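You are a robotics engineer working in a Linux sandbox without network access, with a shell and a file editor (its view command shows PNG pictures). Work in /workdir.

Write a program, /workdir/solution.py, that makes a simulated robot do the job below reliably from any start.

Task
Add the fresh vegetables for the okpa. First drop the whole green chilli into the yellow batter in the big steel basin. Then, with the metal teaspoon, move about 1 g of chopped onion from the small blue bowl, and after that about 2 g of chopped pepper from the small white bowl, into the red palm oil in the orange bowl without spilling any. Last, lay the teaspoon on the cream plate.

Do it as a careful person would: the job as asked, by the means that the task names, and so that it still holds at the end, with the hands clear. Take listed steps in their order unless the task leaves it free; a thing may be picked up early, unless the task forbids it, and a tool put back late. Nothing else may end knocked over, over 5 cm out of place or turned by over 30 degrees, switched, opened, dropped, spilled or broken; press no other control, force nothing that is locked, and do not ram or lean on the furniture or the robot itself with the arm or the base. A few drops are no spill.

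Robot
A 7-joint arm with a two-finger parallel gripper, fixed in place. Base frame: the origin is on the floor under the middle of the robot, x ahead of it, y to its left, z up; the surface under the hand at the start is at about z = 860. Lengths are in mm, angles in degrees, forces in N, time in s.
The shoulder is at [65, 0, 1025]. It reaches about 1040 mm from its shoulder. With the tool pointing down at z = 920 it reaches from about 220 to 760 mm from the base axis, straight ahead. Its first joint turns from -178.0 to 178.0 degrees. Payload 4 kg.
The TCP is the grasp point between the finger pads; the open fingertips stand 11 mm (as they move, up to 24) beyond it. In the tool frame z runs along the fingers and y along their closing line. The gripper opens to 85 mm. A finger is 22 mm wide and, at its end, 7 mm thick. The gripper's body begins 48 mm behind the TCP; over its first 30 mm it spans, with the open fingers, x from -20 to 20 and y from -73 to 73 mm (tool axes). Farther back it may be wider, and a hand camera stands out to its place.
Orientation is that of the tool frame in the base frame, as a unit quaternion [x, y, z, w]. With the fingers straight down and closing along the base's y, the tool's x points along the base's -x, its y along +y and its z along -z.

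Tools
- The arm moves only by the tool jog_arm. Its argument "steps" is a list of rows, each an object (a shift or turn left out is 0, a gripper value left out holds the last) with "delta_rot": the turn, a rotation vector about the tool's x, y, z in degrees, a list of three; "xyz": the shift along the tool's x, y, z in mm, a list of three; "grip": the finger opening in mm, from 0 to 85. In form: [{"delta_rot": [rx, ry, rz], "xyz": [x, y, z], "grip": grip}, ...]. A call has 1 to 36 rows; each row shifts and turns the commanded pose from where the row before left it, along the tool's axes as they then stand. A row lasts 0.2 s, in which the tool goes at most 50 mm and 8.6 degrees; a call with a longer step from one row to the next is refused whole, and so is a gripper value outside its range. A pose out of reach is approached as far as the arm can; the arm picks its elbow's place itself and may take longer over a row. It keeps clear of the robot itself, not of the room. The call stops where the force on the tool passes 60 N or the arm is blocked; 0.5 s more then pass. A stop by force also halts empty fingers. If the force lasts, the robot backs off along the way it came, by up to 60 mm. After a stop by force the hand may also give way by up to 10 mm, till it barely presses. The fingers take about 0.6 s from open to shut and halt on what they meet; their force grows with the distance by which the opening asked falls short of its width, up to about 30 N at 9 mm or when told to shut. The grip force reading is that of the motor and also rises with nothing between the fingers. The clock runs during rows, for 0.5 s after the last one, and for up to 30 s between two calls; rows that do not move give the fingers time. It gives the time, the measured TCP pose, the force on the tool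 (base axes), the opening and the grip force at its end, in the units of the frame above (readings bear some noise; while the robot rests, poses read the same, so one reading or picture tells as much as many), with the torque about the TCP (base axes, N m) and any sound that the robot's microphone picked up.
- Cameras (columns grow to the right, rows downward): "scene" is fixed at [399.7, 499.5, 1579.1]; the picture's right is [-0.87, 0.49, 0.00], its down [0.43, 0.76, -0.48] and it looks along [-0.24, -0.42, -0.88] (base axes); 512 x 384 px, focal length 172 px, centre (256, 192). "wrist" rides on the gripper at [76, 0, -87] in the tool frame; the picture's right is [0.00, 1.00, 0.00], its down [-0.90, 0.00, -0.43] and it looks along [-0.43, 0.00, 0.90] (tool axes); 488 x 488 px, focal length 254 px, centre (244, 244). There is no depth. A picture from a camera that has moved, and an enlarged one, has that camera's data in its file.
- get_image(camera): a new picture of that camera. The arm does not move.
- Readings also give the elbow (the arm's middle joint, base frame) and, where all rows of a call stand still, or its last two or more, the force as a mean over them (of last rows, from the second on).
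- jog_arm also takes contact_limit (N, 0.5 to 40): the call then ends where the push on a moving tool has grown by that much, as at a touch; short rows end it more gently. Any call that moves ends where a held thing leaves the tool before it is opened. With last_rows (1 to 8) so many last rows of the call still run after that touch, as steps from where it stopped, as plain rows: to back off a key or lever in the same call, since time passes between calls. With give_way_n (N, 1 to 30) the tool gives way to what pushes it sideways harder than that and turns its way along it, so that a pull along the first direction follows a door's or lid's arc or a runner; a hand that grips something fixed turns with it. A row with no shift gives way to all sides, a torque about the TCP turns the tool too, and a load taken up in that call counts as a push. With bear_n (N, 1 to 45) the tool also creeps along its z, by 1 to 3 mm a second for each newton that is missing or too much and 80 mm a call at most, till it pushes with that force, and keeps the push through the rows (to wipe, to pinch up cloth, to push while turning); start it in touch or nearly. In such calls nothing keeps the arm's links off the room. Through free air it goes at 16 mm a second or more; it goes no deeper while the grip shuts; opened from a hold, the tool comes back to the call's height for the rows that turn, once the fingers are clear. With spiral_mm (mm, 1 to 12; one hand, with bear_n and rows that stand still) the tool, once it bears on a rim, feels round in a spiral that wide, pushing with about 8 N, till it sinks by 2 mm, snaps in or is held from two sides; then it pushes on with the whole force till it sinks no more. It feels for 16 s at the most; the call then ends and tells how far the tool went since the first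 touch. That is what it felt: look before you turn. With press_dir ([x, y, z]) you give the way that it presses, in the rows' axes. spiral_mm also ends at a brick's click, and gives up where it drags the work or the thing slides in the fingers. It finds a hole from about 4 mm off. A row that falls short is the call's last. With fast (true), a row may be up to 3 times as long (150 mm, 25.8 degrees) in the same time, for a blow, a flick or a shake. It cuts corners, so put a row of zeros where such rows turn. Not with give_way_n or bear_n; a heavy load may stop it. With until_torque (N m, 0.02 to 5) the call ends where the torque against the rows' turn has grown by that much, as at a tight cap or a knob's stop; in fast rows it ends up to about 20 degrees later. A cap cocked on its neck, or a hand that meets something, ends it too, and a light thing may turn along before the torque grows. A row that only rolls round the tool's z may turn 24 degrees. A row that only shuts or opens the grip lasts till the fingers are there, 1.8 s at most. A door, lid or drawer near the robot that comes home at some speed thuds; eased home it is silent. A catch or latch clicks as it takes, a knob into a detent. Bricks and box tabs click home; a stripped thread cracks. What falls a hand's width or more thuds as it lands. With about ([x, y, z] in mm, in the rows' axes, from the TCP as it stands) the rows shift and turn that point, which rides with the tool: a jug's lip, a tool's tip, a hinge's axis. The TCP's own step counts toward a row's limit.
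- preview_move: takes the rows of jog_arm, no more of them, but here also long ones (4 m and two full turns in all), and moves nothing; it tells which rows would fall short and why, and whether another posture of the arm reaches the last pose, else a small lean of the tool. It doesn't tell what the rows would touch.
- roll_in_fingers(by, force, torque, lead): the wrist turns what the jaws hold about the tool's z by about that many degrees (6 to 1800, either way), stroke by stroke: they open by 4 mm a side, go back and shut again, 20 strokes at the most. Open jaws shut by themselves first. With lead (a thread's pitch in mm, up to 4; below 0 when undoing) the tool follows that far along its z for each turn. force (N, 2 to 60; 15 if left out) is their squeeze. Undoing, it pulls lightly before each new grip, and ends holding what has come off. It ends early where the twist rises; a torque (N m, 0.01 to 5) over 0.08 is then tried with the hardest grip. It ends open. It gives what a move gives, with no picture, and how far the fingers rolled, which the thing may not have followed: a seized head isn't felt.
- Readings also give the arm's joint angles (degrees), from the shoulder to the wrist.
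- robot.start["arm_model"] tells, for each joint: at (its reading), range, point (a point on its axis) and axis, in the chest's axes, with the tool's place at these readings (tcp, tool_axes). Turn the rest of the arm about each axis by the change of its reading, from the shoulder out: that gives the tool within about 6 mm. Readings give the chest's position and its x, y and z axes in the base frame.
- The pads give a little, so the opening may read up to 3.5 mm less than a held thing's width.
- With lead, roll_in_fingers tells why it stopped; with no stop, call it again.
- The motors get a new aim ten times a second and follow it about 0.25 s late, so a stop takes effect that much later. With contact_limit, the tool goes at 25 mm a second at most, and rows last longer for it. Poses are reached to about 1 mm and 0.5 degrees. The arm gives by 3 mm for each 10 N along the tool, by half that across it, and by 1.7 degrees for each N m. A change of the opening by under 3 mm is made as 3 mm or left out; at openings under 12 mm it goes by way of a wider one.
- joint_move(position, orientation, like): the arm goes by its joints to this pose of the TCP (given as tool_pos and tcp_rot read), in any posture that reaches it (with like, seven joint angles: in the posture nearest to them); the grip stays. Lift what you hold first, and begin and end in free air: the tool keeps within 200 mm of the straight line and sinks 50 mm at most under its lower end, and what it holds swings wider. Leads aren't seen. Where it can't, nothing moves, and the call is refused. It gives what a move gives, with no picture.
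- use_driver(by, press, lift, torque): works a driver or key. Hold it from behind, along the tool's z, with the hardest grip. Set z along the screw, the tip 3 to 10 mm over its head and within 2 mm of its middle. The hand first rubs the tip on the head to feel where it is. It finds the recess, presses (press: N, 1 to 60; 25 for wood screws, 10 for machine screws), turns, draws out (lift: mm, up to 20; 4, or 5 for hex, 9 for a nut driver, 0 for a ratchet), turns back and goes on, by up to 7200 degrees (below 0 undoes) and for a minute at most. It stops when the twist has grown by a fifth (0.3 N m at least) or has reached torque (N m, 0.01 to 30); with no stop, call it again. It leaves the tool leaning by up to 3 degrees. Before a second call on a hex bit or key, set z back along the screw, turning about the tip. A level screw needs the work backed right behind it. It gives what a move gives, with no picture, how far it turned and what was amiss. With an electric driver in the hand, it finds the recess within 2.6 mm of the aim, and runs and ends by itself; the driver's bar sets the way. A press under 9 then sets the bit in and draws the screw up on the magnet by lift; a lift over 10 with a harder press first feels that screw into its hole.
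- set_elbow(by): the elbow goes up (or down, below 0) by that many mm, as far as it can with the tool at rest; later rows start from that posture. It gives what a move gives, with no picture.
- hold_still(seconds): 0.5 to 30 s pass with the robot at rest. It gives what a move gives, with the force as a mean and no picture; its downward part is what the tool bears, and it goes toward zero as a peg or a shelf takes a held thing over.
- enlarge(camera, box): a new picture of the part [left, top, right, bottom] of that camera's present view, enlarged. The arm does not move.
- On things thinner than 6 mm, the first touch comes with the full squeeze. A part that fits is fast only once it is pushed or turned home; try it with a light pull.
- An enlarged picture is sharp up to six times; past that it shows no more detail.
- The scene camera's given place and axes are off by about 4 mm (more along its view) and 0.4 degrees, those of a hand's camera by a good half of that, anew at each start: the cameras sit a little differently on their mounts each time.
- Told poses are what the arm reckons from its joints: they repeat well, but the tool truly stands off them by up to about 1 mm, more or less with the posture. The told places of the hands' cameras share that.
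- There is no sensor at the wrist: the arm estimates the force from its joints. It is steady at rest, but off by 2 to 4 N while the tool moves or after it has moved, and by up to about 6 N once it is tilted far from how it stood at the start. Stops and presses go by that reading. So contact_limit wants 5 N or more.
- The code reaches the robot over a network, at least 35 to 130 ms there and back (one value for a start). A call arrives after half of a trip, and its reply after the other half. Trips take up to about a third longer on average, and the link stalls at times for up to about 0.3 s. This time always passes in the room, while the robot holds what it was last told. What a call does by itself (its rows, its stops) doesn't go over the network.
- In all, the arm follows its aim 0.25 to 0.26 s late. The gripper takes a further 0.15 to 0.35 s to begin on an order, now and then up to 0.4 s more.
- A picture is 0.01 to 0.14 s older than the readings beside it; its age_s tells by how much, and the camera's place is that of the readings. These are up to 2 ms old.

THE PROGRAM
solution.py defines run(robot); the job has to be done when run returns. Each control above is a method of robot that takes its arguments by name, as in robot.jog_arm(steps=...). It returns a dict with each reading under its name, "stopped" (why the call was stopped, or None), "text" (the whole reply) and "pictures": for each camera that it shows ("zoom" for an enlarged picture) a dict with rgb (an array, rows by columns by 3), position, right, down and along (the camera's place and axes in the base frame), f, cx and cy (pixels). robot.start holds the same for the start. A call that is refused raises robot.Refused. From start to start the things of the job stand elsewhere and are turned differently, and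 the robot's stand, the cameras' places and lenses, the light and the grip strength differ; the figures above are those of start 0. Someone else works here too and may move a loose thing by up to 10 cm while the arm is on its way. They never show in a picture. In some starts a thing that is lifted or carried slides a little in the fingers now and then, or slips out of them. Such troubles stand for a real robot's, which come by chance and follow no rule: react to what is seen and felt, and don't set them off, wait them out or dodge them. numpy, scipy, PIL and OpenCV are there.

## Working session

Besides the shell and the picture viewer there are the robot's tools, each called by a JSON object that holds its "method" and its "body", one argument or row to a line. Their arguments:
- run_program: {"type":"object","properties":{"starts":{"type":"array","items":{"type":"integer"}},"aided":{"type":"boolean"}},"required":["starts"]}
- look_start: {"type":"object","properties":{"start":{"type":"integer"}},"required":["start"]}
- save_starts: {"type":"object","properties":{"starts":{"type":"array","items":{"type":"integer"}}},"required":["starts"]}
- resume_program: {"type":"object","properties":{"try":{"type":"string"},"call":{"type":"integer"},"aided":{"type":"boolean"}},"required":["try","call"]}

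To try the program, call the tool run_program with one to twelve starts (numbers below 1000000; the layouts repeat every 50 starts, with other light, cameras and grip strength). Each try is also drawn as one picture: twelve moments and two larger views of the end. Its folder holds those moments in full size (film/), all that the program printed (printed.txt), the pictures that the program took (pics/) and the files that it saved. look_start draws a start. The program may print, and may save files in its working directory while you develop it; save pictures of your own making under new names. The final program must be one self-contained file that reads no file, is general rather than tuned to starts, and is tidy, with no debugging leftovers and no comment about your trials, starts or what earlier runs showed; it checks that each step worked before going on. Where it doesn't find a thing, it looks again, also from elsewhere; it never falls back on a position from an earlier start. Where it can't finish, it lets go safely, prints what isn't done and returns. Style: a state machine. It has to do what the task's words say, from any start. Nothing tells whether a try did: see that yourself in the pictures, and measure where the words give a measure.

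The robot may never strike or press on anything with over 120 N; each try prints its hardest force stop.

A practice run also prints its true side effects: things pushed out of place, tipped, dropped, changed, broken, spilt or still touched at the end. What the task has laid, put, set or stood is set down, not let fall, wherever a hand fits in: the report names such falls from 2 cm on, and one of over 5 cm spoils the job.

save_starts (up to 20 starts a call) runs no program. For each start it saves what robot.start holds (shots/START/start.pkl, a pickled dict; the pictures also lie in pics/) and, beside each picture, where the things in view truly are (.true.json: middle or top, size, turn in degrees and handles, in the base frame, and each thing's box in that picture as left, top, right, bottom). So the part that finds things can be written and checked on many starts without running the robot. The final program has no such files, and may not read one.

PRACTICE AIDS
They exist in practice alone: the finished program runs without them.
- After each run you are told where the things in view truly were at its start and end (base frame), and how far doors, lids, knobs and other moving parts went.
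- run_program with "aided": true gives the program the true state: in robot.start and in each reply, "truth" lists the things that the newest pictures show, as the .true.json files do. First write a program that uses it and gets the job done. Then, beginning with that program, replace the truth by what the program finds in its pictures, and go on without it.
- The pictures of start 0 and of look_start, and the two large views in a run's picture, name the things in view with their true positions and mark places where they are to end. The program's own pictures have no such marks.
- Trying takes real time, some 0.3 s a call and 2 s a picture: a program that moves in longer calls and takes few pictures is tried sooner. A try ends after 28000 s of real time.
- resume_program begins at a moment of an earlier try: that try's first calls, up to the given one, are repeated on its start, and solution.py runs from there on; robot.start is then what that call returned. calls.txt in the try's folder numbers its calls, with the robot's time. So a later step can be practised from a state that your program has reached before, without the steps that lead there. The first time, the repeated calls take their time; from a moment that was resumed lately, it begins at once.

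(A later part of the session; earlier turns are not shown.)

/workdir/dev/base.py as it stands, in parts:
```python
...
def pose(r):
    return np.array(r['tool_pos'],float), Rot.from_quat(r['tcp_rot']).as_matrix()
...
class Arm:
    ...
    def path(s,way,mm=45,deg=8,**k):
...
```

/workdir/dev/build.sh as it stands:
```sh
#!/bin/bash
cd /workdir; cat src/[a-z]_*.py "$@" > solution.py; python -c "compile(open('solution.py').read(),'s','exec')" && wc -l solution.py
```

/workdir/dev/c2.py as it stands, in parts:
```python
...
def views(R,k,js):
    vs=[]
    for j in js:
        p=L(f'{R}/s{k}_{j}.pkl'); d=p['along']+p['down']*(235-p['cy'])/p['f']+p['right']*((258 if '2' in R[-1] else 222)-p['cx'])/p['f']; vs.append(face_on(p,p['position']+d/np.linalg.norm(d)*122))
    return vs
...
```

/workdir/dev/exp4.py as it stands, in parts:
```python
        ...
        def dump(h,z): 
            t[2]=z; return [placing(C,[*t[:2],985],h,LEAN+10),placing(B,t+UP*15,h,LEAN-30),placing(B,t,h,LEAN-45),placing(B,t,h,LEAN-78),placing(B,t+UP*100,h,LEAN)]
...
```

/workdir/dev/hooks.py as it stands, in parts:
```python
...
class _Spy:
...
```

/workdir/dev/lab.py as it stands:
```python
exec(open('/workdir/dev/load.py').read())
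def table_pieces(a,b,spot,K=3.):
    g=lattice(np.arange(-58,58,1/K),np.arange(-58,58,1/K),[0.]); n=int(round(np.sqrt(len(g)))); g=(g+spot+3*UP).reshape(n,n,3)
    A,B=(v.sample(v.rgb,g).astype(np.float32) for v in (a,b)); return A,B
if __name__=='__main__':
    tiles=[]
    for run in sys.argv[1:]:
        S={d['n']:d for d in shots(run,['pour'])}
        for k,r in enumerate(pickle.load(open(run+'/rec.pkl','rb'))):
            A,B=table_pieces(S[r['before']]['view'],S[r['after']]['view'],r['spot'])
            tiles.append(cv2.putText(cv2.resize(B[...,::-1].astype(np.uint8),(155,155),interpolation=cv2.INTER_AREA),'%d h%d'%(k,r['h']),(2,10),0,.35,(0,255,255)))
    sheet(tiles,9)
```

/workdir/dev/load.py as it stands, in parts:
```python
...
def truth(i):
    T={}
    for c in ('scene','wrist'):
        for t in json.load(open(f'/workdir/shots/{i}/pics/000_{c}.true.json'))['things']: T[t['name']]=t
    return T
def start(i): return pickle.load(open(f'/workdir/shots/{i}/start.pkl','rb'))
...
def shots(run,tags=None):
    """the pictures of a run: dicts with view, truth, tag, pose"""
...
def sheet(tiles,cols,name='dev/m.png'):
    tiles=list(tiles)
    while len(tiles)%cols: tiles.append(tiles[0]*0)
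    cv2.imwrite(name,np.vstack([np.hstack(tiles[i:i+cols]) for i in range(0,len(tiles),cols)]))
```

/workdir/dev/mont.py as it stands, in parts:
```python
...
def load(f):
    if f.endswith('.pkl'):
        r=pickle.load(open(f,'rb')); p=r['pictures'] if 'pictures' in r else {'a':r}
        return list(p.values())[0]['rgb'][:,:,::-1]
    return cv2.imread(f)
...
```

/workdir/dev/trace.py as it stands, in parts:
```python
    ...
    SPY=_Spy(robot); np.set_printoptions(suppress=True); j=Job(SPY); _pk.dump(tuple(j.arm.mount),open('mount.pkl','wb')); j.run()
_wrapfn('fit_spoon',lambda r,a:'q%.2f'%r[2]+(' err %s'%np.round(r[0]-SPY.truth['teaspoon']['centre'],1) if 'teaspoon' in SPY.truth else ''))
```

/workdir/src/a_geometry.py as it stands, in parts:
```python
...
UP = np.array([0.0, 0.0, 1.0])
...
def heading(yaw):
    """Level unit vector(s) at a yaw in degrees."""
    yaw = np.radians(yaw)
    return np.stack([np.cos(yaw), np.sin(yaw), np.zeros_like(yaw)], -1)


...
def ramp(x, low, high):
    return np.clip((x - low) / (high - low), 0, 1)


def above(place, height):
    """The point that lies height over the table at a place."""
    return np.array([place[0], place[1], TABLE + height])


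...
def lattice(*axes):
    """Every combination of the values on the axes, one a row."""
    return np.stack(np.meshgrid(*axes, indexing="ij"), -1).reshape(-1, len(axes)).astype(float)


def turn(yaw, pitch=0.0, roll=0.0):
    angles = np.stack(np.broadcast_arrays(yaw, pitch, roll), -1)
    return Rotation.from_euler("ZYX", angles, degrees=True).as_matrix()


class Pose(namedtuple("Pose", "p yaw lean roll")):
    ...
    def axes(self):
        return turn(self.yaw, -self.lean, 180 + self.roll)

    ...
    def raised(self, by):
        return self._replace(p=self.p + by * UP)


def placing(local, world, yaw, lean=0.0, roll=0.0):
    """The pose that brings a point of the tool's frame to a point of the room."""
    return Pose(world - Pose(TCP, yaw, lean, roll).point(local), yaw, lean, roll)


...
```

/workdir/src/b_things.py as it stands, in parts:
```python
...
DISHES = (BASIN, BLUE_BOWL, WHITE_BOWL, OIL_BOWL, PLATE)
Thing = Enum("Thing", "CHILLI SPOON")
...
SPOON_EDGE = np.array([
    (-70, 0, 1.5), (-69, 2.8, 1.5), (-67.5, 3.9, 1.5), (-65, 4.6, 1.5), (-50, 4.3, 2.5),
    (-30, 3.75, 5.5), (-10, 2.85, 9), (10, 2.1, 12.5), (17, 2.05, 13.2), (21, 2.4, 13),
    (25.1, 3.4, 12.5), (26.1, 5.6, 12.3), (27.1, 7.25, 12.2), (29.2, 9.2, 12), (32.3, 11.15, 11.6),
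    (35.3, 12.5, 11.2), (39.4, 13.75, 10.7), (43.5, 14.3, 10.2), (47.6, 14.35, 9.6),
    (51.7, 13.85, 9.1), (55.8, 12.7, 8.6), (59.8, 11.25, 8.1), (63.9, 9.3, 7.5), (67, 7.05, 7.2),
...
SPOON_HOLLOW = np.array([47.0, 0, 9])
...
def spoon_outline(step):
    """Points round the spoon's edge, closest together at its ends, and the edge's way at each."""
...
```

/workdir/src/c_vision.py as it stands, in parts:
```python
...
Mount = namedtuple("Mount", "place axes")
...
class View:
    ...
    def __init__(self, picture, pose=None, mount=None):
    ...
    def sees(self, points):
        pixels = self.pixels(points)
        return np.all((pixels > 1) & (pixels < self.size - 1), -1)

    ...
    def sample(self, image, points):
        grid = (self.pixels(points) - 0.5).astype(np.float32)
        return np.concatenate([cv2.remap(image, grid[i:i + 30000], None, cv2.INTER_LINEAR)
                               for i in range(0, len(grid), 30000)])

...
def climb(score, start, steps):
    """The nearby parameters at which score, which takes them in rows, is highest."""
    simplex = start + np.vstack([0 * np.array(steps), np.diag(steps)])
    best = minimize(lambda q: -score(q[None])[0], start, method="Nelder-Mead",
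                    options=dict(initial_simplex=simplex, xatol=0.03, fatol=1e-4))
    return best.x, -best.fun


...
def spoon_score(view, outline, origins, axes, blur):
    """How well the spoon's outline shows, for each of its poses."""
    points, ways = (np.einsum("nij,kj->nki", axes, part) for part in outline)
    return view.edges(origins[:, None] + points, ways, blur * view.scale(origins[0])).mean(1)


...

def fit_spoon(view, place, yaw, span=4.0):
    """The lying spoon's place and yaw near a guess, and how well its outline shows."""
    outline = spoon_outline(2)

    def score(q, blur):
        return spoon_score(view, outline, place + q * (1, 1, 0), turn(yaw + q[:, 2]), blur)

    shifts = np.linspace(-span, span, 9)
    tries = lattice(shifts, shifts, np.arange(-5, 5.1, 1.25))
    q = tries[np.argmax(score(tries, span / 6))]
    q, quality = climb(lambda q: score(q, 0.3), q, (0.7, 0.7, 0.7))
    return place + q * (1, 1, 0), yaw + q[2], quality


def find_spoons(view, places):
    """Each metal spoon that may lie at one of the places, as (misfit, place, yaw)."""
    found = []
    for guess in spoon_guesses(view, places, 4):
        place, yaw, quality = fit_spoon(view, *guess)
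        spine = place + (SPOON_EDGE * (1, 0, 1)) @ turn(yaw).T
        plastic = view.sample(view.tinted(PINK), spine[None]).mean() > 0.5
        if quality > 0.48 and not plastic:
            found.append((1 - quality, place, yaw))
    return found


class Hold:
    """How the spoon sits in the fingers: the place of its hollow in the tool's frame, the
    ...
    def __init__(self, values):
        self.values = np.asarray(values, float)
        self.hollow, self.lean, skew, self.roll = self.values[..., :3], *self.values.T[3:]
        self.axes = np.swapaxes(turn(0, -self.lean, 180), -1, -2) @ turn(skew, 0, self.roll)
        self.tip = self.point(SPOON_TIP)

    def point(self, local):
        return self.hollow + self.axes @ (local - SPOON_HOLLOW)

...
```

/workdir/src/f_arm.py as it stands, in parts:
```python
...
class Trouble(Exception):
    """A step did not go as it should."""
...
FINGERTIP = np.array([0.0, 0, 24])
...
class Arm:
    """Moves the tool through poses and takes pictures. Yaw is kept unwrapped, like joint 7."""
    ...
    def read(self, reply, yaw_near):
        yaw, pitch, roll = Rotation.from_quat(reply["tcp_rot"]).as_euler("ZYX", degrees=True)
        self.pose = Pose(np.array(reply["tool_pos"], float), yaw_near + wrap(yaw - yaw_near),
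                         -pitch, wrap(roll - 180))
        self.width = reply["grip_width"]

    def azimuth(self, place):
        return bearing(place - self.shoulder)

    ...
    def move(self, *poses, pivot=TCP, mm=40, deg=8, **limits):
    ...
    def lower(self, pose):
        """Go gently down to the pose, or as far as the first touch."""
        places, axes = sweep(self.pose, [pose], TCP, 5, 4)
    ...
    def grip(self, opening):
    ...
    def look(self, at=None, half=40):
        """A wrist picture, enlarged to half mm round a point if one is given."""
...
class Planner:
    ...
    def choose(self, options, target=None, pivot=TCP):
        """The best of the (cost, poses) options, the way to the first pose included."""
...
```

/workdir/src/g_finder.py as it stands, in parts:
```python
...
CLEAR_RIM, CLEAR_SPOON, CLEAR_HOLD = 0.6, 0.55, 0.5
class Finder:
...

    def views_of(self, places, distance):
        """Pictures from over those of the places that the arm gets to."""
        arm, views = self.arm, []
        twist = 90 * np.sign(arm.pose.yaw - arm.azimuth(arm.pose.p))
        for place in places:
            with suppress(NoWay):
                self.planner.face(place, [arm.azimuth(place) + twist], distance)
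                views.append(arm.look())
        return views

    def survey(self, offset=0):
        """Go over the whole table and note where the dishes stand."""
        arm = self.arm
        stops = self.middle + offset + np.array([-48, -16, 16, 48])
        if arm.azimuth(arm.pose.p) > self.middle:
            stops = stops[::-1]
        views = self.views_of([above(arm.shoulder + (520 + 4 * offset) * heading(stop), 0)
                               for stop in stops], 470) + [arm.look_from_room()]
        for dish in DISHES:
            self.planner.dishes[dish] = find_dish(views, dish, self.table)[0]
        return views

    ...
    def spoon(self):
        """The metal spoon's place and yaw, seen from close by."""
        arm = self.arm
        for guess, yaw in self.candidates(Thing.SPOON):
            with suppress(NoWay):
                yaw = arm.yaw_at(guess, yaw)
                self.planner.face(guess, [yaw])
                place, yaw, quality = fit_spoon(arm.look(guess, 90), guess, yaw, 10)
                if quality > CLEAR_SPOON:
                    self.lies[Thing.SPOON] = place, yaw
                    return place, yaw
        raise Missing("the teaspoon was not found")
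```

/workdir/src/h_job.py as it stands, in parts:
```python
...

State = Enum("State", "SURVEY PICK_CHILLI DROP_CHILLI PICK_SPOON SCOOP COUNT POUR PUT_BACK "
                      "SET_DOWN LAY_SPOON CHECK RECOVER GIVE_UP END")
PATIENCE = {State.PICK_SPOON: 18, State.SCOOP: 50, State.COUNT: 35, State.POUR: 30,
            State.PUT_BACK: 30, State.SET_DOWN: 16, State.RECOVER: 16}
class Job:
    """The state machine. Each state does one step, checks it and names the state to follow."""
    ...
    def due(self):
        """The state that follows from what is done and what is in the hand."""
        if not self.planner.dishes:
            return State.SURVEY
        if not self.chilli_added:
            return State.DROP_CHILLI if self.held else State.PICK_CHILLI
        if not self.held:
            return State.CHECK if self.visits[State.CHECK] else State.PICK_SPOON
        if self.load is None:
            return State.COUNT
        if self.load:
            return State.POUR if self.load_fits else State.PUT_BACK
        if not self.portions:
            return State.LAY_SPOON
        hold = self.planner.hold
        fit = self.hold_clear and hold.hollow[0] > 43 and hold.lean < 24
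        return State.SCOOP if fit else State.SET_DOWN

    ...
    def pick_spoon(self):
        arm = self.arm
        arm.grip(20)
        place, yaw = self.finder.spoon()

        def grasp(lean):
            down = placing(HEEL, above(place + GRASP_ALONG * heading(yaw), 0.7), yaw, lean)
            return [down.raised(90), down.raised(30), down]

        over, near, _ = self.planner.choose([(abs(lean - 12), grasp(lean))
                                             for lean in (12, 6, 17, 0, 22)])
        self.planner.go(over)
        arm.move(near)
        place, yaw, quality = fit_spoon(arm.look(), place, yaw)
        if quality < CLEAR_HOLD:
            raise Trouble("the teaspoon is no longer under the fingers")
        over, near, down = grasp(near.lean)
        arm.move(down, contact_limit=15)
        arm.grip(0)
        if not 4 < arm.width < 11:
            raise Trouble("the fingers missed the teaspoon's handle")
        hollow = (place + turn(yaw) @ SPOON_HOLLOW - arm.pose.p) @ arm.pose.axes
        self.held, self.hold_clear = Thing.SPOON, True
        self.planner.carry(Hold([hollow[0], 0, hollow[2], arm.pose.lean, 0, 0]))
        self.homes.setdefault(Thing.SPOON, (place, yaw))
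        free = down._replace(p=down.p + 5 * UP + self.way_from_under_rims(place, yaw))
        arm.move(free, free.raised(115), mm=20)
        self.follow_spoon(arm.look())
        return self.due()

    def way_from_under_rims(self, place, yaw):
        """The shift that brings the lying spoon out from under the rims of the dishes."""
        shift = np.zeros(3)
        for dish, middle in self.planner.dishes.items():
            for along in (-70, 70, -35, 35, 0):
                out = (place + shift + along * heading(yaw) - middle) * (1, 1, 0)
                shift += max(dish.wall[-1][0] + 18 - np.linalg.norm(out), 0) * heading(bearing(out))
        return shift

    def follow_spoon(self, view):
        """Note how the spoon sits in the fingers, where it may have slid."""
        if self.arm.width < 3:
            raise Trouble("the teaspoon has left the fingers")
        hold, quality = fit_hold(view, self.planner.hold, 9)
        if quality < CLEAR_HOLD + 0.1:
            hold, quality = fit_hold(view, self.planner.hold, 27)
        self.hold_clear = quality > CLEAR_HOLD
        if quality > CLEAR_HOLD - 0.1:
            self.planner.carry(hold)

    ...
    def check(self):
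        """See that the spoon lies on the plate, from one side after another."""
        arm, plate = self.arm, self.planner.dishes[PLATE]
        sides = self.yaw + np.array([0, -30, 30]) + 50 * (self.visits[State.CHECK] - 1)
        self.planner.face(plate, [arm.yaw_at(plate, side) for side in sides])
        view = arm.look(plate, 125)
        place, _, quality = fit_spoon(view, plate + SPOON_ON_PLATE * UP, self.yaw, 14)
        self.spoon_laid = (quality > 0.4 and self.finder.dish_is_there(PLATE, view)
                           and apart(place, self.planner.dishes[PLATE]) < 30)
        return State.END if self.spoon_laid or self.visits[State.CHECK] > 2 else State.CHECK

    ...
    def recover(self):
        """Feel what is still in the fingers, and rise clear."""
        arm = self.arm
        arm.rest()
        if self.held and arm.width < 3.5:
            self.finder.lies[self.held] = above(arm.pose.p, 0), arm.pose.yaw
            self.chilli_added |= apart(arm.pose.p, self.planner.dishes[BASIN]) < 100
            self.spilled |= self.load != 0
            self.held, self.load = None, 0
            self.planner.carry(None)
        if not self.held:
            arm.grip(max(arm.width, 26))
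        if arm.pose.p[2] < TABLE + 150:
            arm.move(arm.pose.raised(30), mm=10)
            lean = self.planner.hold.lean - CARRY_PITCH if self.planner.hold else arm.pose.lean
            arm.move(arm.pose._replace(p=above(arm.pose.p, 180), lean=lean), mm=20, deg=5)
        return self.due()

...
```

```bash
cd /workdir && python - <<'E'
p='src/c_vision.py'; s=open(p).read()
a=s.index('def fit_spoon('); b=s.index('def find_spoons(')
s=s[:a]+'''def fit_spoon(view, place, yaw, span=4.0):
    """The lying spoon's place, yaw and roll near a guess, and how well its outline shows."""
    outline = spoon_outline(2)

    def score(q, blur):
        return spoon_score(view, outline, place + q[:, :3] * (1, 1, 0),
                           turn(yaw + q[:, 2], 0, q[:, 3]), blur) - (q[:, 3] / 40) ** 4

    shifts = np.linspace(-span, span, 9)
    tries = lattice(shifts, shifts, np.arange(-5, 5.1, 1.25), [0])
    q = tries[np.argmax(score(tries, span / 6))]
    q, quality = max((climb(lambda q: score(q, 0.3), q + (0, 0, 0, roll), (0.7, 0.7, 0.7, 6))
                      for roll in (-12, 0, 12)), key=lambda fit: fit[1])
    return place + q[:3] * (1, 1, 0), yaw + q[2], q[3], quality


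'''+s[b:]
s=s.replace("place, yaw, quality = fit_spoon(view, *guess)","place, yaw, _, quality = fit_spoon(view, *guess)")
open(p,'w').write(s)
E
cat > dev/t9.py <<'E'
exec(open('/workdir/dev/load.py').read())
for run in sys.argv[1:]:
  for d in shots(run,['pick_spoon']):
    t=d['T'].get('teaspoon')
    if t and t['centre'][2]<870:
        c=np.array(t['centre']); v=d['view']
        if v.sees(c) and (d['zoom'] or d['p'][2]<930):
            p,y,r,q=fit_spoon(v,c-7*UP+[1.5,-1,0],t['yaw']+1); print('%d%s:%.0f/%d(%.2f)'%(d['n'],'z' if d['zoom'] else '',r,t['tilt'],q),end=' ')
  print()
E
python dev/t9.py runs/027* runs/026_start4 runs/026_start1
```

```text
40z:-2/0(0.70) 44:-8/18(0.24) 52z:5/5(0.42) 61z:2/5(0.73) 65:3/5(0.71) 79z:-3/0(0.47) 126z:-2/0(0.68) 130:1/0(0.74) 141z:-10/13(0.66) 145:-8/13(0.68) 182z:-11/13(0.67) 226z:-10/13(0.68) 230:-8/13(0.62) 241z:-2/0(0.71) 250z:-3/0(0.73) 254:-2/0(0.68) 312z:3/5(0.74) 316:4/5(0.72) 395z:2/5(0.73) 399:3/5(0.70) 478z:1/3(0.70) 500z:1/3(0.71) 504:4/3(0.73) 564z:-0/0(0.73) 568:3/0(0.73) 
40z:-2/0(0.70) 44:0/0(0.70) 
40z:0/0(0.71) 44:-0/0(0.71) 
40z:-1/0(0.81) 44:-2/0(0.72) 55z:1/5(0.82) 59:0/5(0.77) 113z:-0/3(0.82) 117:-1/3(0.76) 
40z:-2/0(0.73) 44:-0/0(0.76) 55z:-10/13(0.55) 64z:-7/13(0.70) 68:-8/13(0.72) 
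```

```bash
cd /workdir && python - <<'E'
p='src/c_vision.py'; s=open(p).read()
s=s.replace('''    shifts = np.linspace(-span, span, 9)
    tries = lattice(shifts, shifts, np.arange(-5, 5.1, 1.25), [0])
    q = tries[np.argmax(score(tries, span / 6))]
    q, quality = max((climb(lambda q: score(q, 0.3), q + (0, 0, 0, roll), (0.7, 0.7, 0.7, 6))
                      for roll in (-12, 0, 12)), key=lambda fit: fit[1])
''','''    shifts = np.arange(-span, span + 0.1, 1.0)
    tries = lattice(shifts, shifts, np.arange(-6, 6.1, 1.0), (-10, 0, 10))
    scores = np.concatenate([score(part, 0.5) for part in np.array_split(tries, len(shifts))])
    q, quality = max((climb(lambda q: score(q, 0.3), q, (0.7, 0.7, 0.7, 6))
                      for q in tries[np.argsort(-scores)[:3]]), key=lambda fit: fit[1])
''')
s=s.replace("def fit_spoon(view, place, yaw, span=4.0):","def fit_spoon(view, place, yaw, span=4):")
open(p,'w').write(s)

p='src/g_finder.py'; s=open(p).read()
s=s.replace('''    def views_of(self, places, distance):
        """Pictures from over those of the places that the arm gets to."""''','''    def views_of(self, places, distance, inward=0):
        """Whole and enlarged pictures from over those of the places that the arm gets to."""''')
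s=s.replace("                views.append(arm.look())\n","                views += [arm.look(), arm.look(place - inward * heading(arm.azimuth(place)), 200)]\n")
s=s.replace("for stop in stops], 470) +","for stop in stops], 470, 150) +")
s=s.replace("place, yaw, quality = fit_spoon(arm.look(guess, 90), guess, yaw, 10)","place, yaw, _, quality = fit_spoon(arm.look(guess, 90), guess, yaw, 12)")
open(p,'w').write(s)

p='src/h_job.py'; s=open(p).read()
s=s.replace('''        place, yaw, quality = fit_spoon(arm.look(), place, yaw)
        if quality < CLEAR_HOLD:
            raise Trouble("the teaspoon is no longer under the fingers")
''','''        place, yaw, roll, quality = fit_spoon(arm.look(), place, yaw)
        if quality < CLEAR_HOLD:
            raise Trouble("the teaspoon is no longer under the fingers")
        self.finder.lies[Thing.SPOON] = place, yaw
        if abs(roll) > 5.5 and self.visits[State.LEVEL_SPOON] < self.visits[State.PICK_SPOON] / 2:
            return State.LEVEL_SPOON
''')
s=s.replace('''    def way_from_under_rims(''','''    def level_spoon(self):
        """Press lightly on the flat handle: a spoon that is taken askew turns in the fingers."""
        arm = self.arm
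        place, yaw = self.finder.lies[Thing.SPOON]
        down = placing(FINGERTIP, above(place - 52 * heading(yaw), 1.5), yaw, 6)
        _, near = self.planner.choose([(0, [down.raised(90), down.raised(14)])])
        arm.move(arm.pose.raised(60))
        arm.grip(0)
        arm.move(near.raised(76), near)
        arm.lower(down)
        arm.move(near, near.raised(90), mm=20)
        return State.PICK_SPOON

    def way_from_under_rims(''')
s=s.replace('''State = Enum("State", "SURVEY PICK_CHILLI DROP_CHILLI PICK_SPOON SCOOP COUNT POUR PUT_BACK "
                      "SET_DOWN LAY_SPOON CHECK RECOVER GIVE_UP END")
PATIENCE = {State.PICK_SPOON: 18,''','''State = Enum("State", "SURVEY PICK_CHILLI DROP_CHILLI PICK_SPOON LEVEL_SPOON SCOOP COUNT POUR "
                      "PUT_BACK SET_DOWN LAY_SPOON CHECK RECOVER GIVE_UP END")
PATIENCE = {State.PICK_SPOON: 24, State.LEVEL_SPOON: 12,''')
s=s.replace("fit = self.hold_clear and hold.hollow[0] > 43 and hold.lean < 24","fit = self.hold_clear and np.linalg.norm(hold.hollow - hold.pinch) > 45 and hold.lean < 33")
s=s.replace("self.hold_clear = quality > CLEAR_HOLD\n","self.hold_clear = quality > CLEAR_HOLD and abs(hold.roll) < 8.5\n")
s=s.replace("place, _, quality = fit_spoon(view, plate","place, *_, quality = fit_spoon(view, plate")
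s=s.replace("self.finder.lies[self.held] = above(arm.pose.p, 0), arm.pose.yaw","self.finder.lies[self.held] = above(arm.pose.point(FINGERTIP), 0), arm.pose.yaw")
open(p,'w').write(s)
E
sed -i "s/'q%.2f'%r\[2\]/'r%.0f q%.2f'%r[2:]/" dev/trace.py
sed -i "s/(' err %s'%np.round(r\[0\]-SPY.truth\['teaspoon'\]\['centre'\],1) if/(' err %s tilt %s'%(np.round(r[0]-SPY.truth['teaspoon']['centre'],1),SPY.truth['teaspoon']['tilt']) if/" dev/trace.py
cat > dev/res1.py <<'E'
def run(robot):
    global SPY
    SPY=_Spy(robot); np.set_printoptions(suppress=True)
    j=Job.__new__(Job); a=j.arm=Arm.__new__(Arm); a.robot=SPY; st=_pk.load(open('/workdir/shots/%d/start.pkl'%START,'rb'))
    a.shoulder=np.array(st["arm_model"]["point"][0])*(1,1,0)+st["chest position"]; a.lens=st["pictures"]["wrist"]; a.mount=Mount(*_pk.load(open('/workdir/'+RUN+'/mount.pkl','rb'))); a.read(robot.start,YAW)
    _A=globals()['Arm']; globals()['Arm']=lambda r:a; Job.__init__(j,SPY); globals()['Arm']=_A
    for d in DISHES: j.planner.dishes[d]=above(SPY.truth[d.name]['centre'],0) if d.name in SPY.truth else above((2000,0),0)
    j.chilli_added=True; body(j)
START,RUN,YAW=1,'runs/027_start1',101
def body(j):
    j.finder.lies[Thing.SPOON]=above((439,-74),0),101.
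    st=State.PICK_SPOON
    for i in range(3):
        j.visits[st]+=1; st=getattr(j,st.name.lower())()
        if st is State.SCOOP: break
E
dev/build.sh dev/hooks.py dev/trace.py dev/res1.py; grep -n "" runs/027_start1/calls.txt | sed -n '1,3p;165,180p' | cut -c1-120; sed -n '/#133 /,/#141 /p' runs/027_start1/log.txt | cut -c1-70
```

```text
1272 solution.py
1:1 0.2 s get_image
2:2 6.5 s joint_move
3:3 6.7 s preview_move
165:165 227.5 s enlarge
166:166 232.8 s jog_arm
167:167 236.2 s jog_arm
168:168 236.3 s enlarge
169:169 236.4 s get_image
170:170 237.9 s enlarge
171:171 238.0 s preview_move
172:172 242.3 s jog_arm
173:173 243.7 s jog_arm
174:174 243.8 s get_image
175:175 246.6 s jog_arm
176:176 248.4 s jog_arm
177:177 249.8 s jog_arm
178:178 251.2 s jog_arm
179:179 252.7 s jog_arm
180:180 252.8 s preview_move
  #133 t182.4 rows 7 [443 -84 944] 102 11 0 F [1 1 1] w 0.0 stopped in
RECOVER load 0 {}
  #135 t186.4 rows 2 [442 -83 944] 102 11 0 F [1 0 1] w 25.9  
  #136 t187.9 rows 4 [442 -83 974] 102 11 0 F [0 1 1] w 25.9  
  #137 t189.3 rows 4 [ 442  -83 1040] 102 11 0 F [0 0 1] w 25.9  
PICK_SPOON load 0 {}
  #138 t190.5 rows 2 [ 442  -83 1040] 102 11 0 F [0 0 2] w 19.9  
  #140 t192.0 rows 4 [ 455 -138 1170] 102 11 0 F [1 0 0] w 19.9  
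  #141 picture
```

{"method": "resume_program", "body": {
  "try": "runs/027_start1",
  "call": 137,
  "aided": true
}}

```text
start 1: the program ran to its end; ended at 217 s after 27 calls; force stops 0; side effects: teaspoon is still touched; teaspoon was dropped, not set down; teaspoon was let fall 10 cm into its place; picture: runs/028_start1/film.png
truly, at the start (base frame, mm): chilli pepper middle [442.0, 294.0, 866.0], turned 95.0 degrees; steel basin middle [805.0, -40.0, 910.0], turned 81.0 degrees; teaspoon middle [367.0, -66.0, 867.0], turned 118.0 degrees; blue bowl middle [544.0, 148.0, 884.0], turned -101.0 degrees; orange bowl middle [500.0, -240.0, 893.0], turned -90.0 degrees; white bowl middle [549.0, -32.0, 884.0], turned -93.0 degrees; cream plate middle [359.0, -467.0, 879.0], turned 0.0 degrees
truly, at the end (base frame, mm): steel basin middle [805.0, -40.0, 910.0], turned 81.0 degrees; teaspoon middle [438.0, -71.0, 987.0], turned 101.0 degrees; blue bowl middle [544.0, 148.0, 884.0], turned -101.0 degrees; orange bowl middle [500.0, -240.0, 893.0], turned -90.0 degrees; white bowl middle [549.0, -32.0, 884.0], turned -93.0 degrees; cream plate middle [359.0, -467.0, 879.0], turned 0.0 degrees
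truly, parts that move: top counter drawer slides from 0 (shut) to 475 (open) mm: 0 at the start, 0 to 0 on the way, 0 at the end; second counter drawer slides from 0 (shut) to 475 (open) mm: 0 at the start, 0 to 0 on the way, 0 at the end
```

```bash
cd /workdir; cat $(ls -d runs/028* | tail -1)/log.txt | cut -c1-110
```

```text
  #1 picture
PICK_SPOON load 0 {}
  #2 t191.2 rows 2 [ 442  -83 1040] 102 11 0 F [0 0 2] w 19.9  
  #4 t192.8 rows 4 [ 449 -129 1170] 101 11 0 F [1 0 1] w 19.9  
  #5 picture
    fit_spoon r-11 q0.69 err [ 1.1  0.1 -7. ] tilt 13
  #7 t195.2 rows 5 [443 -86 976] 101 12 0 F [1 0 0] w 19.9  
  #8 t196.2 rows 2 [443 -86 916] 101 11 0 F [0 0 1] w 19.9  
  #9 picture
    fit_spoon r-8 q0.71 err [ 0.2  0.2 -7. ] tilt 13
LEVEL_SPOON load 0 {}
  #11 t197.5 rows 2 [442 -86 977] 101 11 0 F [1 0 0] w 19.9  
  #12 t199.0 rows 2 [442 -86 977] 101 11 0 F [1 0 0] w 0.0  
  #13 t200.5 rows 4 [ 451 -128  900] 101 6 0 F [1 0 0] w 0.0  
  #14 t201.7 rows 3 [ 450 -127  887] 101 5 0 F [ 1 -1  6] w 0.0  
  #15 t203.5 rows 6 [ 450 -127  987] 101 5 0 F [1 2 0] w 0.0  
PICK_SPOON load 0 {}
  #16 t205.4 rows 2 [ 450 -127  987] 101 5 0 F [1 1 1] w 19.9  
  #18 t207.1 rows 5 [ 451 -129 1170] 101 12 0 F [ 1  0 -1] w 19.9  
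  #19 picture
    fit_spoon r-1 q0.69 err [ 0.2 -0.  -7. ] tilt 0
  #21 t209.6 rows 5 [442 -85 977] 100 12 0 F [0 0 0] w 19.9  
  #22 t210.7 rows 2 [443 -86 916] 100 12 0 F [1 1 0] w 19.9  
  #23 picture
    fit_spoon r3 q0.73 err [-0.8 -0.3 -7. ] tilt 0
  #24 t212.7 rows 1 [442 -86 886] 100 11 0 F [1 0 0] w 19.9  
  #25 t214.5 rows 2 [441 -85 886] 100 11 0 F [1 0 0] w 6.6  
  #26 t216.5 rows 7 [ 440  -83 1006] 100 11 0 F [1 1 0] w 6.6  
  #27 picture
    fit_hold #27 [54  0 29 13  0 -1] q0.76 depth 18 | err [0 0 0] pitch 1/1
```

```bash
cd /workdir && sed -i "s/S={d\['n'\]:d for d in shots(run,\['pour'\])}/S={d['n']:d for d in shots(run,['pour','count'])}/" dev/lab.py && python dev/lab.py runs/027*
```

```text
(no output)
```

View /workdir/dev/m.png

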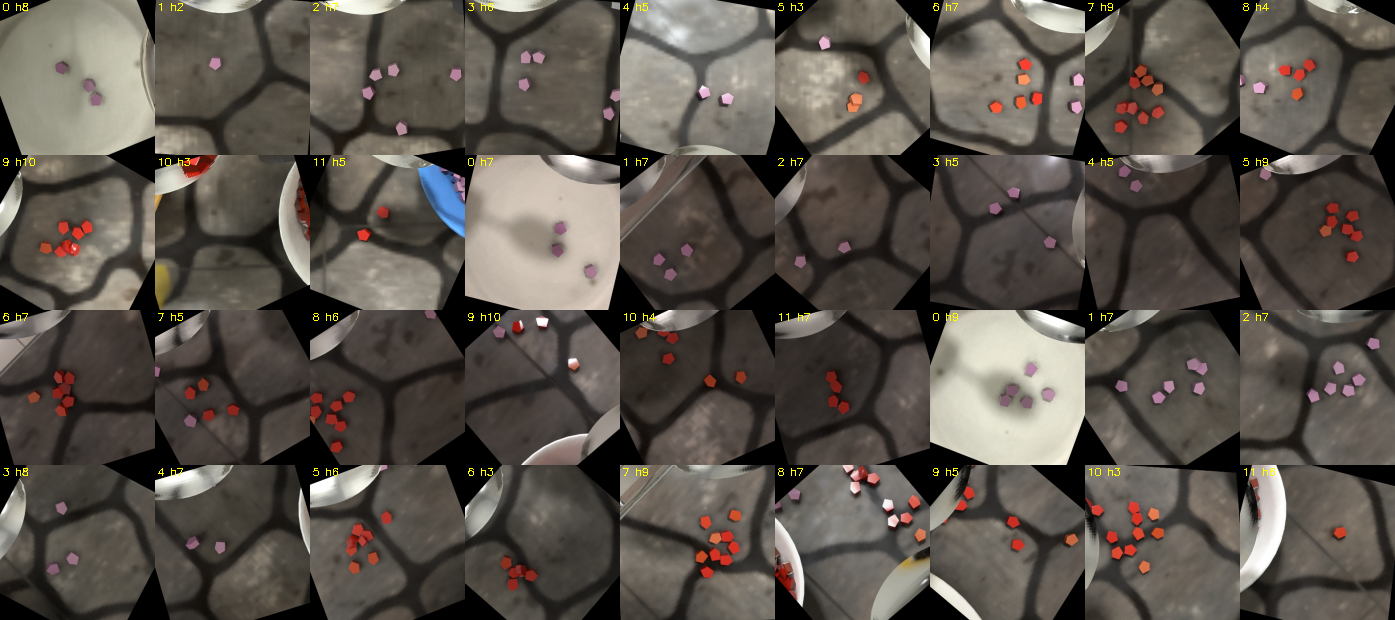

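```bash
cd /workdir && cat > dev/t9.py <<'E'
exec(open('/workdir/dev/load.py').read())
tiles=[[],[],[],[]]
for run,ks in (('runs/027_start2',(4,8,9,10)),('runs/027_start3',(6,8,9))):
    S={d['n']:d for d in shots(run,['pour','count'])}; R=pickle.load(open(run+'/rec.pkl','rb'))
    for k in ks:
        r=R[k]
        for row,n in zip(tiles,(r['shots'][-1]['n'],r['before'],r['after'],r['empty'][0]['n'])): row.append(cv2.resize(S[n]['view'].rgb[...,::-1],(195,195),interpolation=cv2.INTER_AREA))
sheet(sum(tiles[:3],[]),7)
E
python dev/t9.py
```

```text
(no output)
```

View /workdir/dev/m.png

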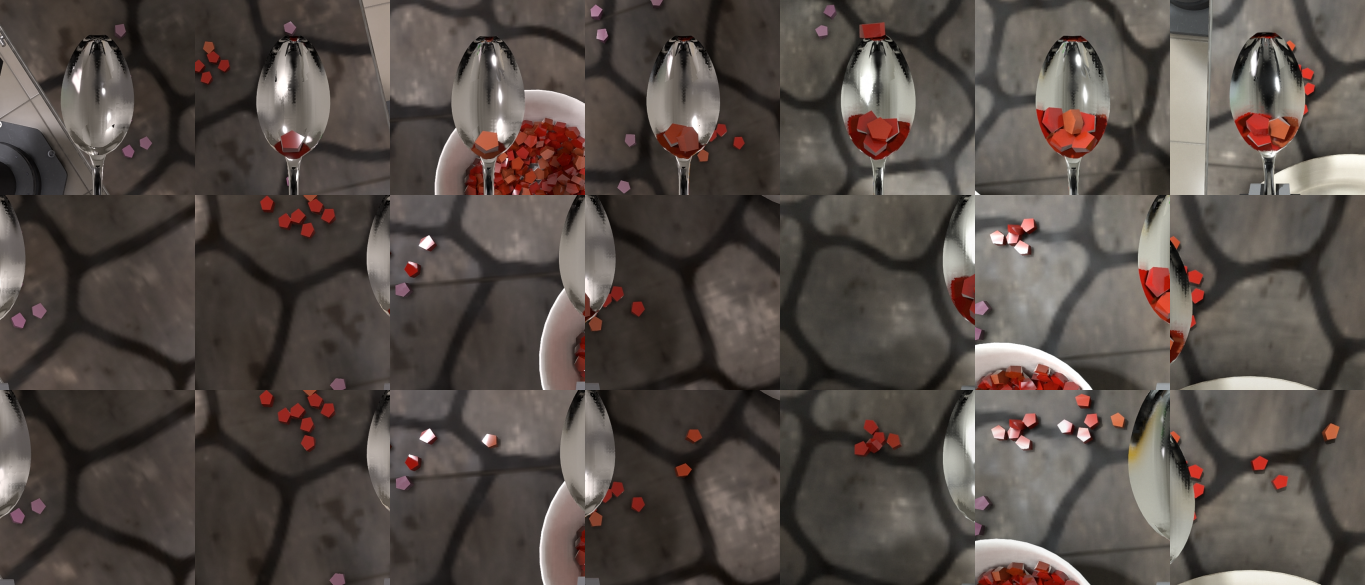

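```bash
cd /workdir && cat > dev/ds.py <<'E'
exec(open('/workdir/dev/load.py').read())
import os
KB=4.  # px/mm of the stored crops: u 84..16 downward, v -22..22
GRID=lattice(84-(np.arange(272)+.5)/KB,22-(np.arange(176)+.5)/KB,[9.]).reshape(272,176,3)
def crop(d,h):
    v=d['view']; pts=d['pose'].p+(h.hollow+(GRID-SPOON_HOLLOW)@h.axes.T)@d['pose'].axes.T
    return v.sample(cv2.GaussianBlur(v.rgb,(0,0),.6),pts)
def table(v,spot,yaw,K=3.):
    g=lattice(-np.arange(-66,66,1/K),-np.arange(-60,60,1/K),[0.]).reshape(396,360,3)@turn(yaw).T+spot+3*UP
    return v.sample(v.rgb,g)
if __name__=='__main__':
  for run in sys.argv[1:]:
    out='data/'+run.split('/')[1]+'.pkl'
    if os.path.exists(out) or not os.path.exists(run+'/rec.pkl'): continue
    S={d['n']:d for d in shots(run,['pour','count'])}; R=pickle.load(open(run+'/rec.pkl','rb')); L=[]
    for k,r in enumerate(R):
        f=lambda s:(lambda h:dict(img=crop(S[s['n']],h),hold=h.values,clear=s['clear']))(Hold(np.r_[s['hold'],0][:6]))
        yaw=S[r['before']]['pose'].yaw
        L.append(dict(k=k,src=r['src'],h=r['h'],views=[f(s) for s in r['shots']],empty=[f(s) for s in r['empty']],
                      A=table(S[r['before']]['view'],r['spot'],yaw),B=table(S[r['after']]['view'],r['spot'],yaw)))
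    pickle.dump(L,open(out,'wb'))
E
mkdir -p data; python dev/ds.py runs/027* && cat > dev/t9.py <<'E'
exec(open('/workdir/dev/load.py').read())
T=[]
for f,ks in (('027_start1',(0,6,7,9)),('027_start2',(1,5,6)),('027_start3',(1,5,7))):
    L=pickle.load(open('data/%s.pkl'%f,'rb'))
    T+=[L[k] for k in ks]
sheet([cv2.resize(l['views'][i]['img'][...,::-1],(140,216),interpolation=cv2.INTER_AREA) for i in range(3) for l in T],10)
E
python dev/t9.py
```

```text
(no output)
```

View /workdir/dev/m.png

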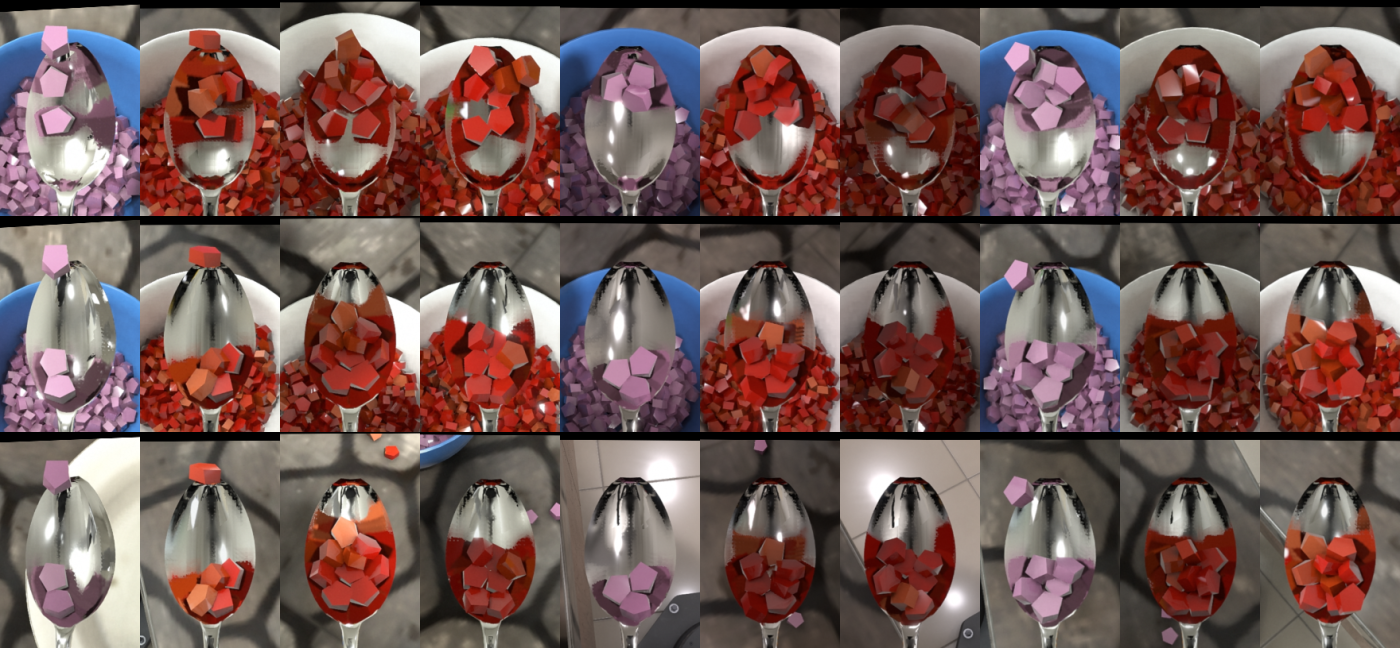

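```bash
cd /workdir && cat > dev/syn.py <<'E'
exec(open('/workdir/dev/load.py').read())
KB=4.; H,W=272,176
UU,VV=np.meshgrid(84-(np.arange(H)+.5)/KB,22-(np.arange(W)+.5)/KB,indexing='ij')
HALF=np.interp(UU,SPOON_EDGE[:,0],SPOON_EDGE[:,1],right=-1)
BOWL=ramp(HALF-abs(VV),-.2,.2).astype(np.float32)*(UU>25)
SPOON=ramp(HALF-abs(VV),-.6,-.1).astype(np.float32)
a5=np.radians(72*np.arange(5)); RING=np.c_[np.cos(a5),np.sin(a5)]
FACES=[[i,(i+1)%5,5+(i+1)%5,5+i] for i in range(5)]+[[0,1,2,3,4],[5,6,7,8,9]]
NRM=np.vstack([np.c_[np.cos(a5+np.pi/5),np.sin(a5+np.pi/5),np.zeros(5)],[0,0,-1],[0,0,1]])
def floor(u,v):
    q=((u-47)/23.3)**2+(v/14.3)**2
    return 9.7-(u-47)*.13-8.3*(1-np.minimum(q,1.2))**1,q
def pile(rng,n):
    r=rng.uniform(2.75,3.3); mode=rng.random(); P=[]
    slope=rng.uniform(.35,.75) if mode<.5 else -rng.uniform(.15,.55) if mode<.92 else rng.uniform(-.1,.3)
    loose=rng.uniform(.1,.8) if mode<.5 else rng.uniform(.4,2.2)
    for i in range(n):
        if i==0 and rng.random()<.22:
            v=rng.normal(0,4.5); P.append((rng.uniform(69,73.5)-abs(v)*.45,v,11)); continue
        K=rng.choice([12,40,90]); u=rng.uniform(27.5,67,K); v=rng.uniform(-11.5,11.5,K); z,q=floor(u,v); z=z+r*(1+.25*q)
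        for p in P:
            d2=(u-p[0])**2+(v-p[1])**2; z=np.where(d2<4*r*r,np.maximum(z,p[2]+np.sqrt(np.maximum(4*r*r-d2,0))),z)
        k=np.argmin(z+slope*u+rng.normal(0,loose,K)+50*(q>.78)); P.append((u[k],v[k],z[k]))
    return np.array(P).reshape(-1,3)
def light(rng):
    def d(): x=rng.normal(size=3); x[2]=abs(x[2])+.5; return x/np.linalg.norm(x)
    return dict(amb=rng.uniform(.3,.65),L=[d(),d()],k=rng.uniform(.1,.55,2),spec=rng.choice([0,.3,1.2]),fres=rng.uniform(0,.8),ao=rng.uniform(.05,.45))
def colour(rng,kind,base):
    if kind==0: return base*rng.uniform(.93,1.05)*(1+rng.normal(0,.015,3))
    c=base*rng.uniform(.8,1.1); return c*([1,rng.uniform(1.5,2.2),rng.uniform(1,1.3)] if rng.random()<.25 else [1,rng.uniform(.8,1.25),rng.uniform(.85,1.15)])
def draw(rng,P,kind,base,li,size,tilt,shape=(H,W),ao=True,shear=(0,0)):
    img=np.zeros(shape+(3,),np.uint8); al=np.zeros(shape,np.uint8); C=[]
    for p in P[np.argsort(P[:,2]+rng.normal(0,.7,len(P)))]:
        t=abs(rng.normal(0,tilt)); ax=rng.uniform(0,6.3)
        R=Rotation.from_rotvec([np.cos(ax)*t+p[1]*.03*(p[2]<9)*ao,np.sin(ax)*t,0]).as_matrix()@turn(rng.uniform(0,72))
        s=size*rng.uniform(.94,1.06); V=np.vstack([np.c_[RING*s,[-.46*s]*5],np.c_[RING*s,[.46*s]*5]])@R.T+p
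        k=1+(V[:,2]-9)/115*ao; u=47+(V[:,0]-47)*k+shear[0]*(V[:,2]-9); v=V[:,1]*k+shear[1]*(V[:,2]-9)
        px=(np.c_[22-v,84-u]*KB*16-8).astype(np.int32); c=colour(rng,kind,base); N=NRM@R.T; C.append((u.mean(),v.mean()))
        if ao:
            m=np.zeros(shape,np.float32); cv2.fillConvexPoly(m,cv2.convexHull(px)-(li['L'][0][1::-1]*-90).astype(np.int32),1,shift=4)
            img=(img*(1-li['ao']*cv2.blur(m,(7,7)))[...,None]).astype(np.uint8)
        dark=1-li['ao']*np.clip((12-p[2])/10,0,1)*.6
        for f,n in zip(FACES,N):
            if n[2]<=0: continue
            sh=li['amb']*(.65+.35*n[2])+sum(k*max(n@L,0) for k,L in zip(li['k'],li['L'])); sh/=li['amb']+.7*li['k'].sum()
            hv=li['L'][0]+UP; hv/=np.linalg.norm(hv); col=c*sh**.8*dark*rng.uniform(.96,1.04)+255*li['spec']*max(n@hv,0)**90+rng.uniform(0,14)*(rng.random()<.5)
            fr=li['fres']*(1-n[2])**5; col=col*(1-fr)+fr*base.max()*.7
            cv2.fillConvexPoly(img,px[f],np.clip(col,0,255).tolist(),shift=4); cv2.fillConvexPoly(al,px[f],255,shift=4)
    return img.astype(np.float32),al.astype(np.float32)/255,np.array(C).reshape(-1,2)
def basecol(rng,kind): return (np.array([205,145,195.]) if kind==0 else np.array([205,42,28.])*[1,rng.uniform(.75,1.3),rng.uniform(.7,1.4)])*rng.uniform(.45,1.2)*(1+rng.normal(0,.04,3))
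def heap(rng,kind):
    P=np.c_[rng.uniform(14,86,900),rng.uniform(-24,24,900),rng.uniform(0,1,900)]; b=basecol(rng,kind)
    return draw(rng,P,kind,b,light(rng),rng.uniform(1.9,2.6),.8,ao=False)[0]/b.max()
def noise(rng,s): return cv2.resize(rng.normal(size=(H//s+2,W//s+2)).astype(np.float32),(W,H),interpolation=cv2.INTER_CUBIC)
def sample(rng,empties,heaps):
    kind=int(rng.random()<.6); n=rng.choice(14,p=np.array([3,4,5,7,8,9,10,10,9,8,6,4,2,1])/86); base=basecol(rng,kind); li=light(rng)
    e=empties[rng.integers(len(empties))].astype(np.float32); e=e[:,::rng.choice([-1,1])]*rng.uniform(.7,1.25)
    bg=e.copy() if rng.random()<.5 else np.array([(60,110,190),(210,210,200),(150,40,40),(220,150,50),rng.uniform(30,220,3)][rng.choice(5,p=[.2,.3,.15,.1,.25])],np.float32)*rng.uniform(.5,1.1)*(1+.08*noise(rng,60))[...,None]
    if rng.random()<.65:
        m=ramp(np.hypot(UU-rng.uniform(22,58),VV-rng.normal(0,3))+noise(rng,10),22.3,22)[...,None]; bg=bg*(1-m)+m*heaps[kind][rng.integers(40)]*base.max()*rng.uniform(.6,1)
    im=bg*(1-SPOON[...,None])+e*SPOON[...,None]; C=np.zeros((0,2))
    if n:
        P=pile(rng,n); pc,al,C=draw(rng,P,kind,base,li,rng.uniform(4.15,4.9),rng.uniform(.35,.9),shear=(rng.uniform(-.1,.35),rng.normal(0,.03)))
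        ref=np.zeros_like(pc); ra=np.zeros_like(al); cy=(84-rng.uniform(42,52))*KB
        for sv,su in ((-1.5,1.1),(2.6,1.25),(1.9,1.15),(1.35,1.08))[rng.integers(2):]:
            su=su*rng.uniform(.9,1.1); sv=sv*rng.uniform(.9,1.1); M=np.float32([[sv,0,W/2*(1-sv)],[0,su,cy*(1-su)+rng.normal(0,7)]])
            a=cv2.warpAffine(al,M,(W,H)); ref=ref*(1-a[...,None])+cv2.warpAffine(pc,M,(W,H)); ra=np.maximum(ra,a)
        mean=(pc.sum((0,1))/al.sum()); t=rng.uniform(.1,.8)
        more=np.clip(cv2.GaussianBlur(al,(0,0),14)*rng.uniform(1,4)+.12*noise(rng,24)+rng.uniform(0,.8)*ramp(HALF-abs(VV),4,1)*(n>2)*(noise(rng,70)>-.2),0,1)
        more=ramp(more+.04*noise(rng,3),.48,.55); ref=(ref+(1-ra[...,None])*mean)*t+(1-t)*mean; ra=np.maximum(ra*(rng.random()<.8),more)*BOWL
        ref=cv2.GaussianBlur(ref.astype(np.float32),(0,0),rng.uniform(.6,2.5))*rng.uniform(.5,.9)*(1+.1*noise(rng,30))[...,None]*([1,.85,.7] if kind else [1,.97,.95])
        ra=ra*(1-ramp(e.min(-1),225,250)*rng.uniform(0,1)); im=im*(1-ra[...,None])+ref*ra[...,None]
        im=im*(1-li['ao']*cv2.GaussianBlur(al,(0,0),4)*BOWL)[...,None]; im=im*(1-al[...,None])+pc
    im=cv2.GaussianBlur(np.clip(im,0,255).astype(np.float32),(0,0),rng.uniform(.5,1.2))
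    return im,C,kind
if __name__=='__main__':
    rng=np.random.default_rng(int(sys.argv[2]) if len(sys.argv)>2 else 0); N=int(sys.argv[1])
    empties=[v['img'] for f in sorted(glob.glob('data/0*.pkl')) for l in pickle.load(open(f,'rb')) for v in l['empty'] if v['clear']]
    heaps=[[heap(rng,k) for _ in range(40)] for k in (0,1)]
    if N<100:
        S=[sample(rng,empties,heaps) for _ in range(N)]
        sheet([cv2.putText(cv2.resize(s[0][...,::-1].astype(np.uint8),(140,216),interpolation=cv2.INTER_AREA),str(len(s[1])),(2,12),0,.45,(0,255,255)) for s in S],10)
    else:
        X=np.lib.format.open_memmap('data/syn%s.npy'%sys.argv[2],'w+',np.uint8,(N,H//2,W//2,3)); L=[]
        for i in range(N):
            im,C,k=sample(rng,empties,heaps); X[i]=cv2.resize(im,(W//2,H//2),interpolation=cv2.INTER_AREA); L.append(C)
        X.flush(); pickle.dump(L,open('data/syn%s.pkl'%sys.argv[2],'wb'))
E
time python dev/syn.py 20
```

```text
real	0m12.945s
user	0m13.023s
sys	0m0.088s
```

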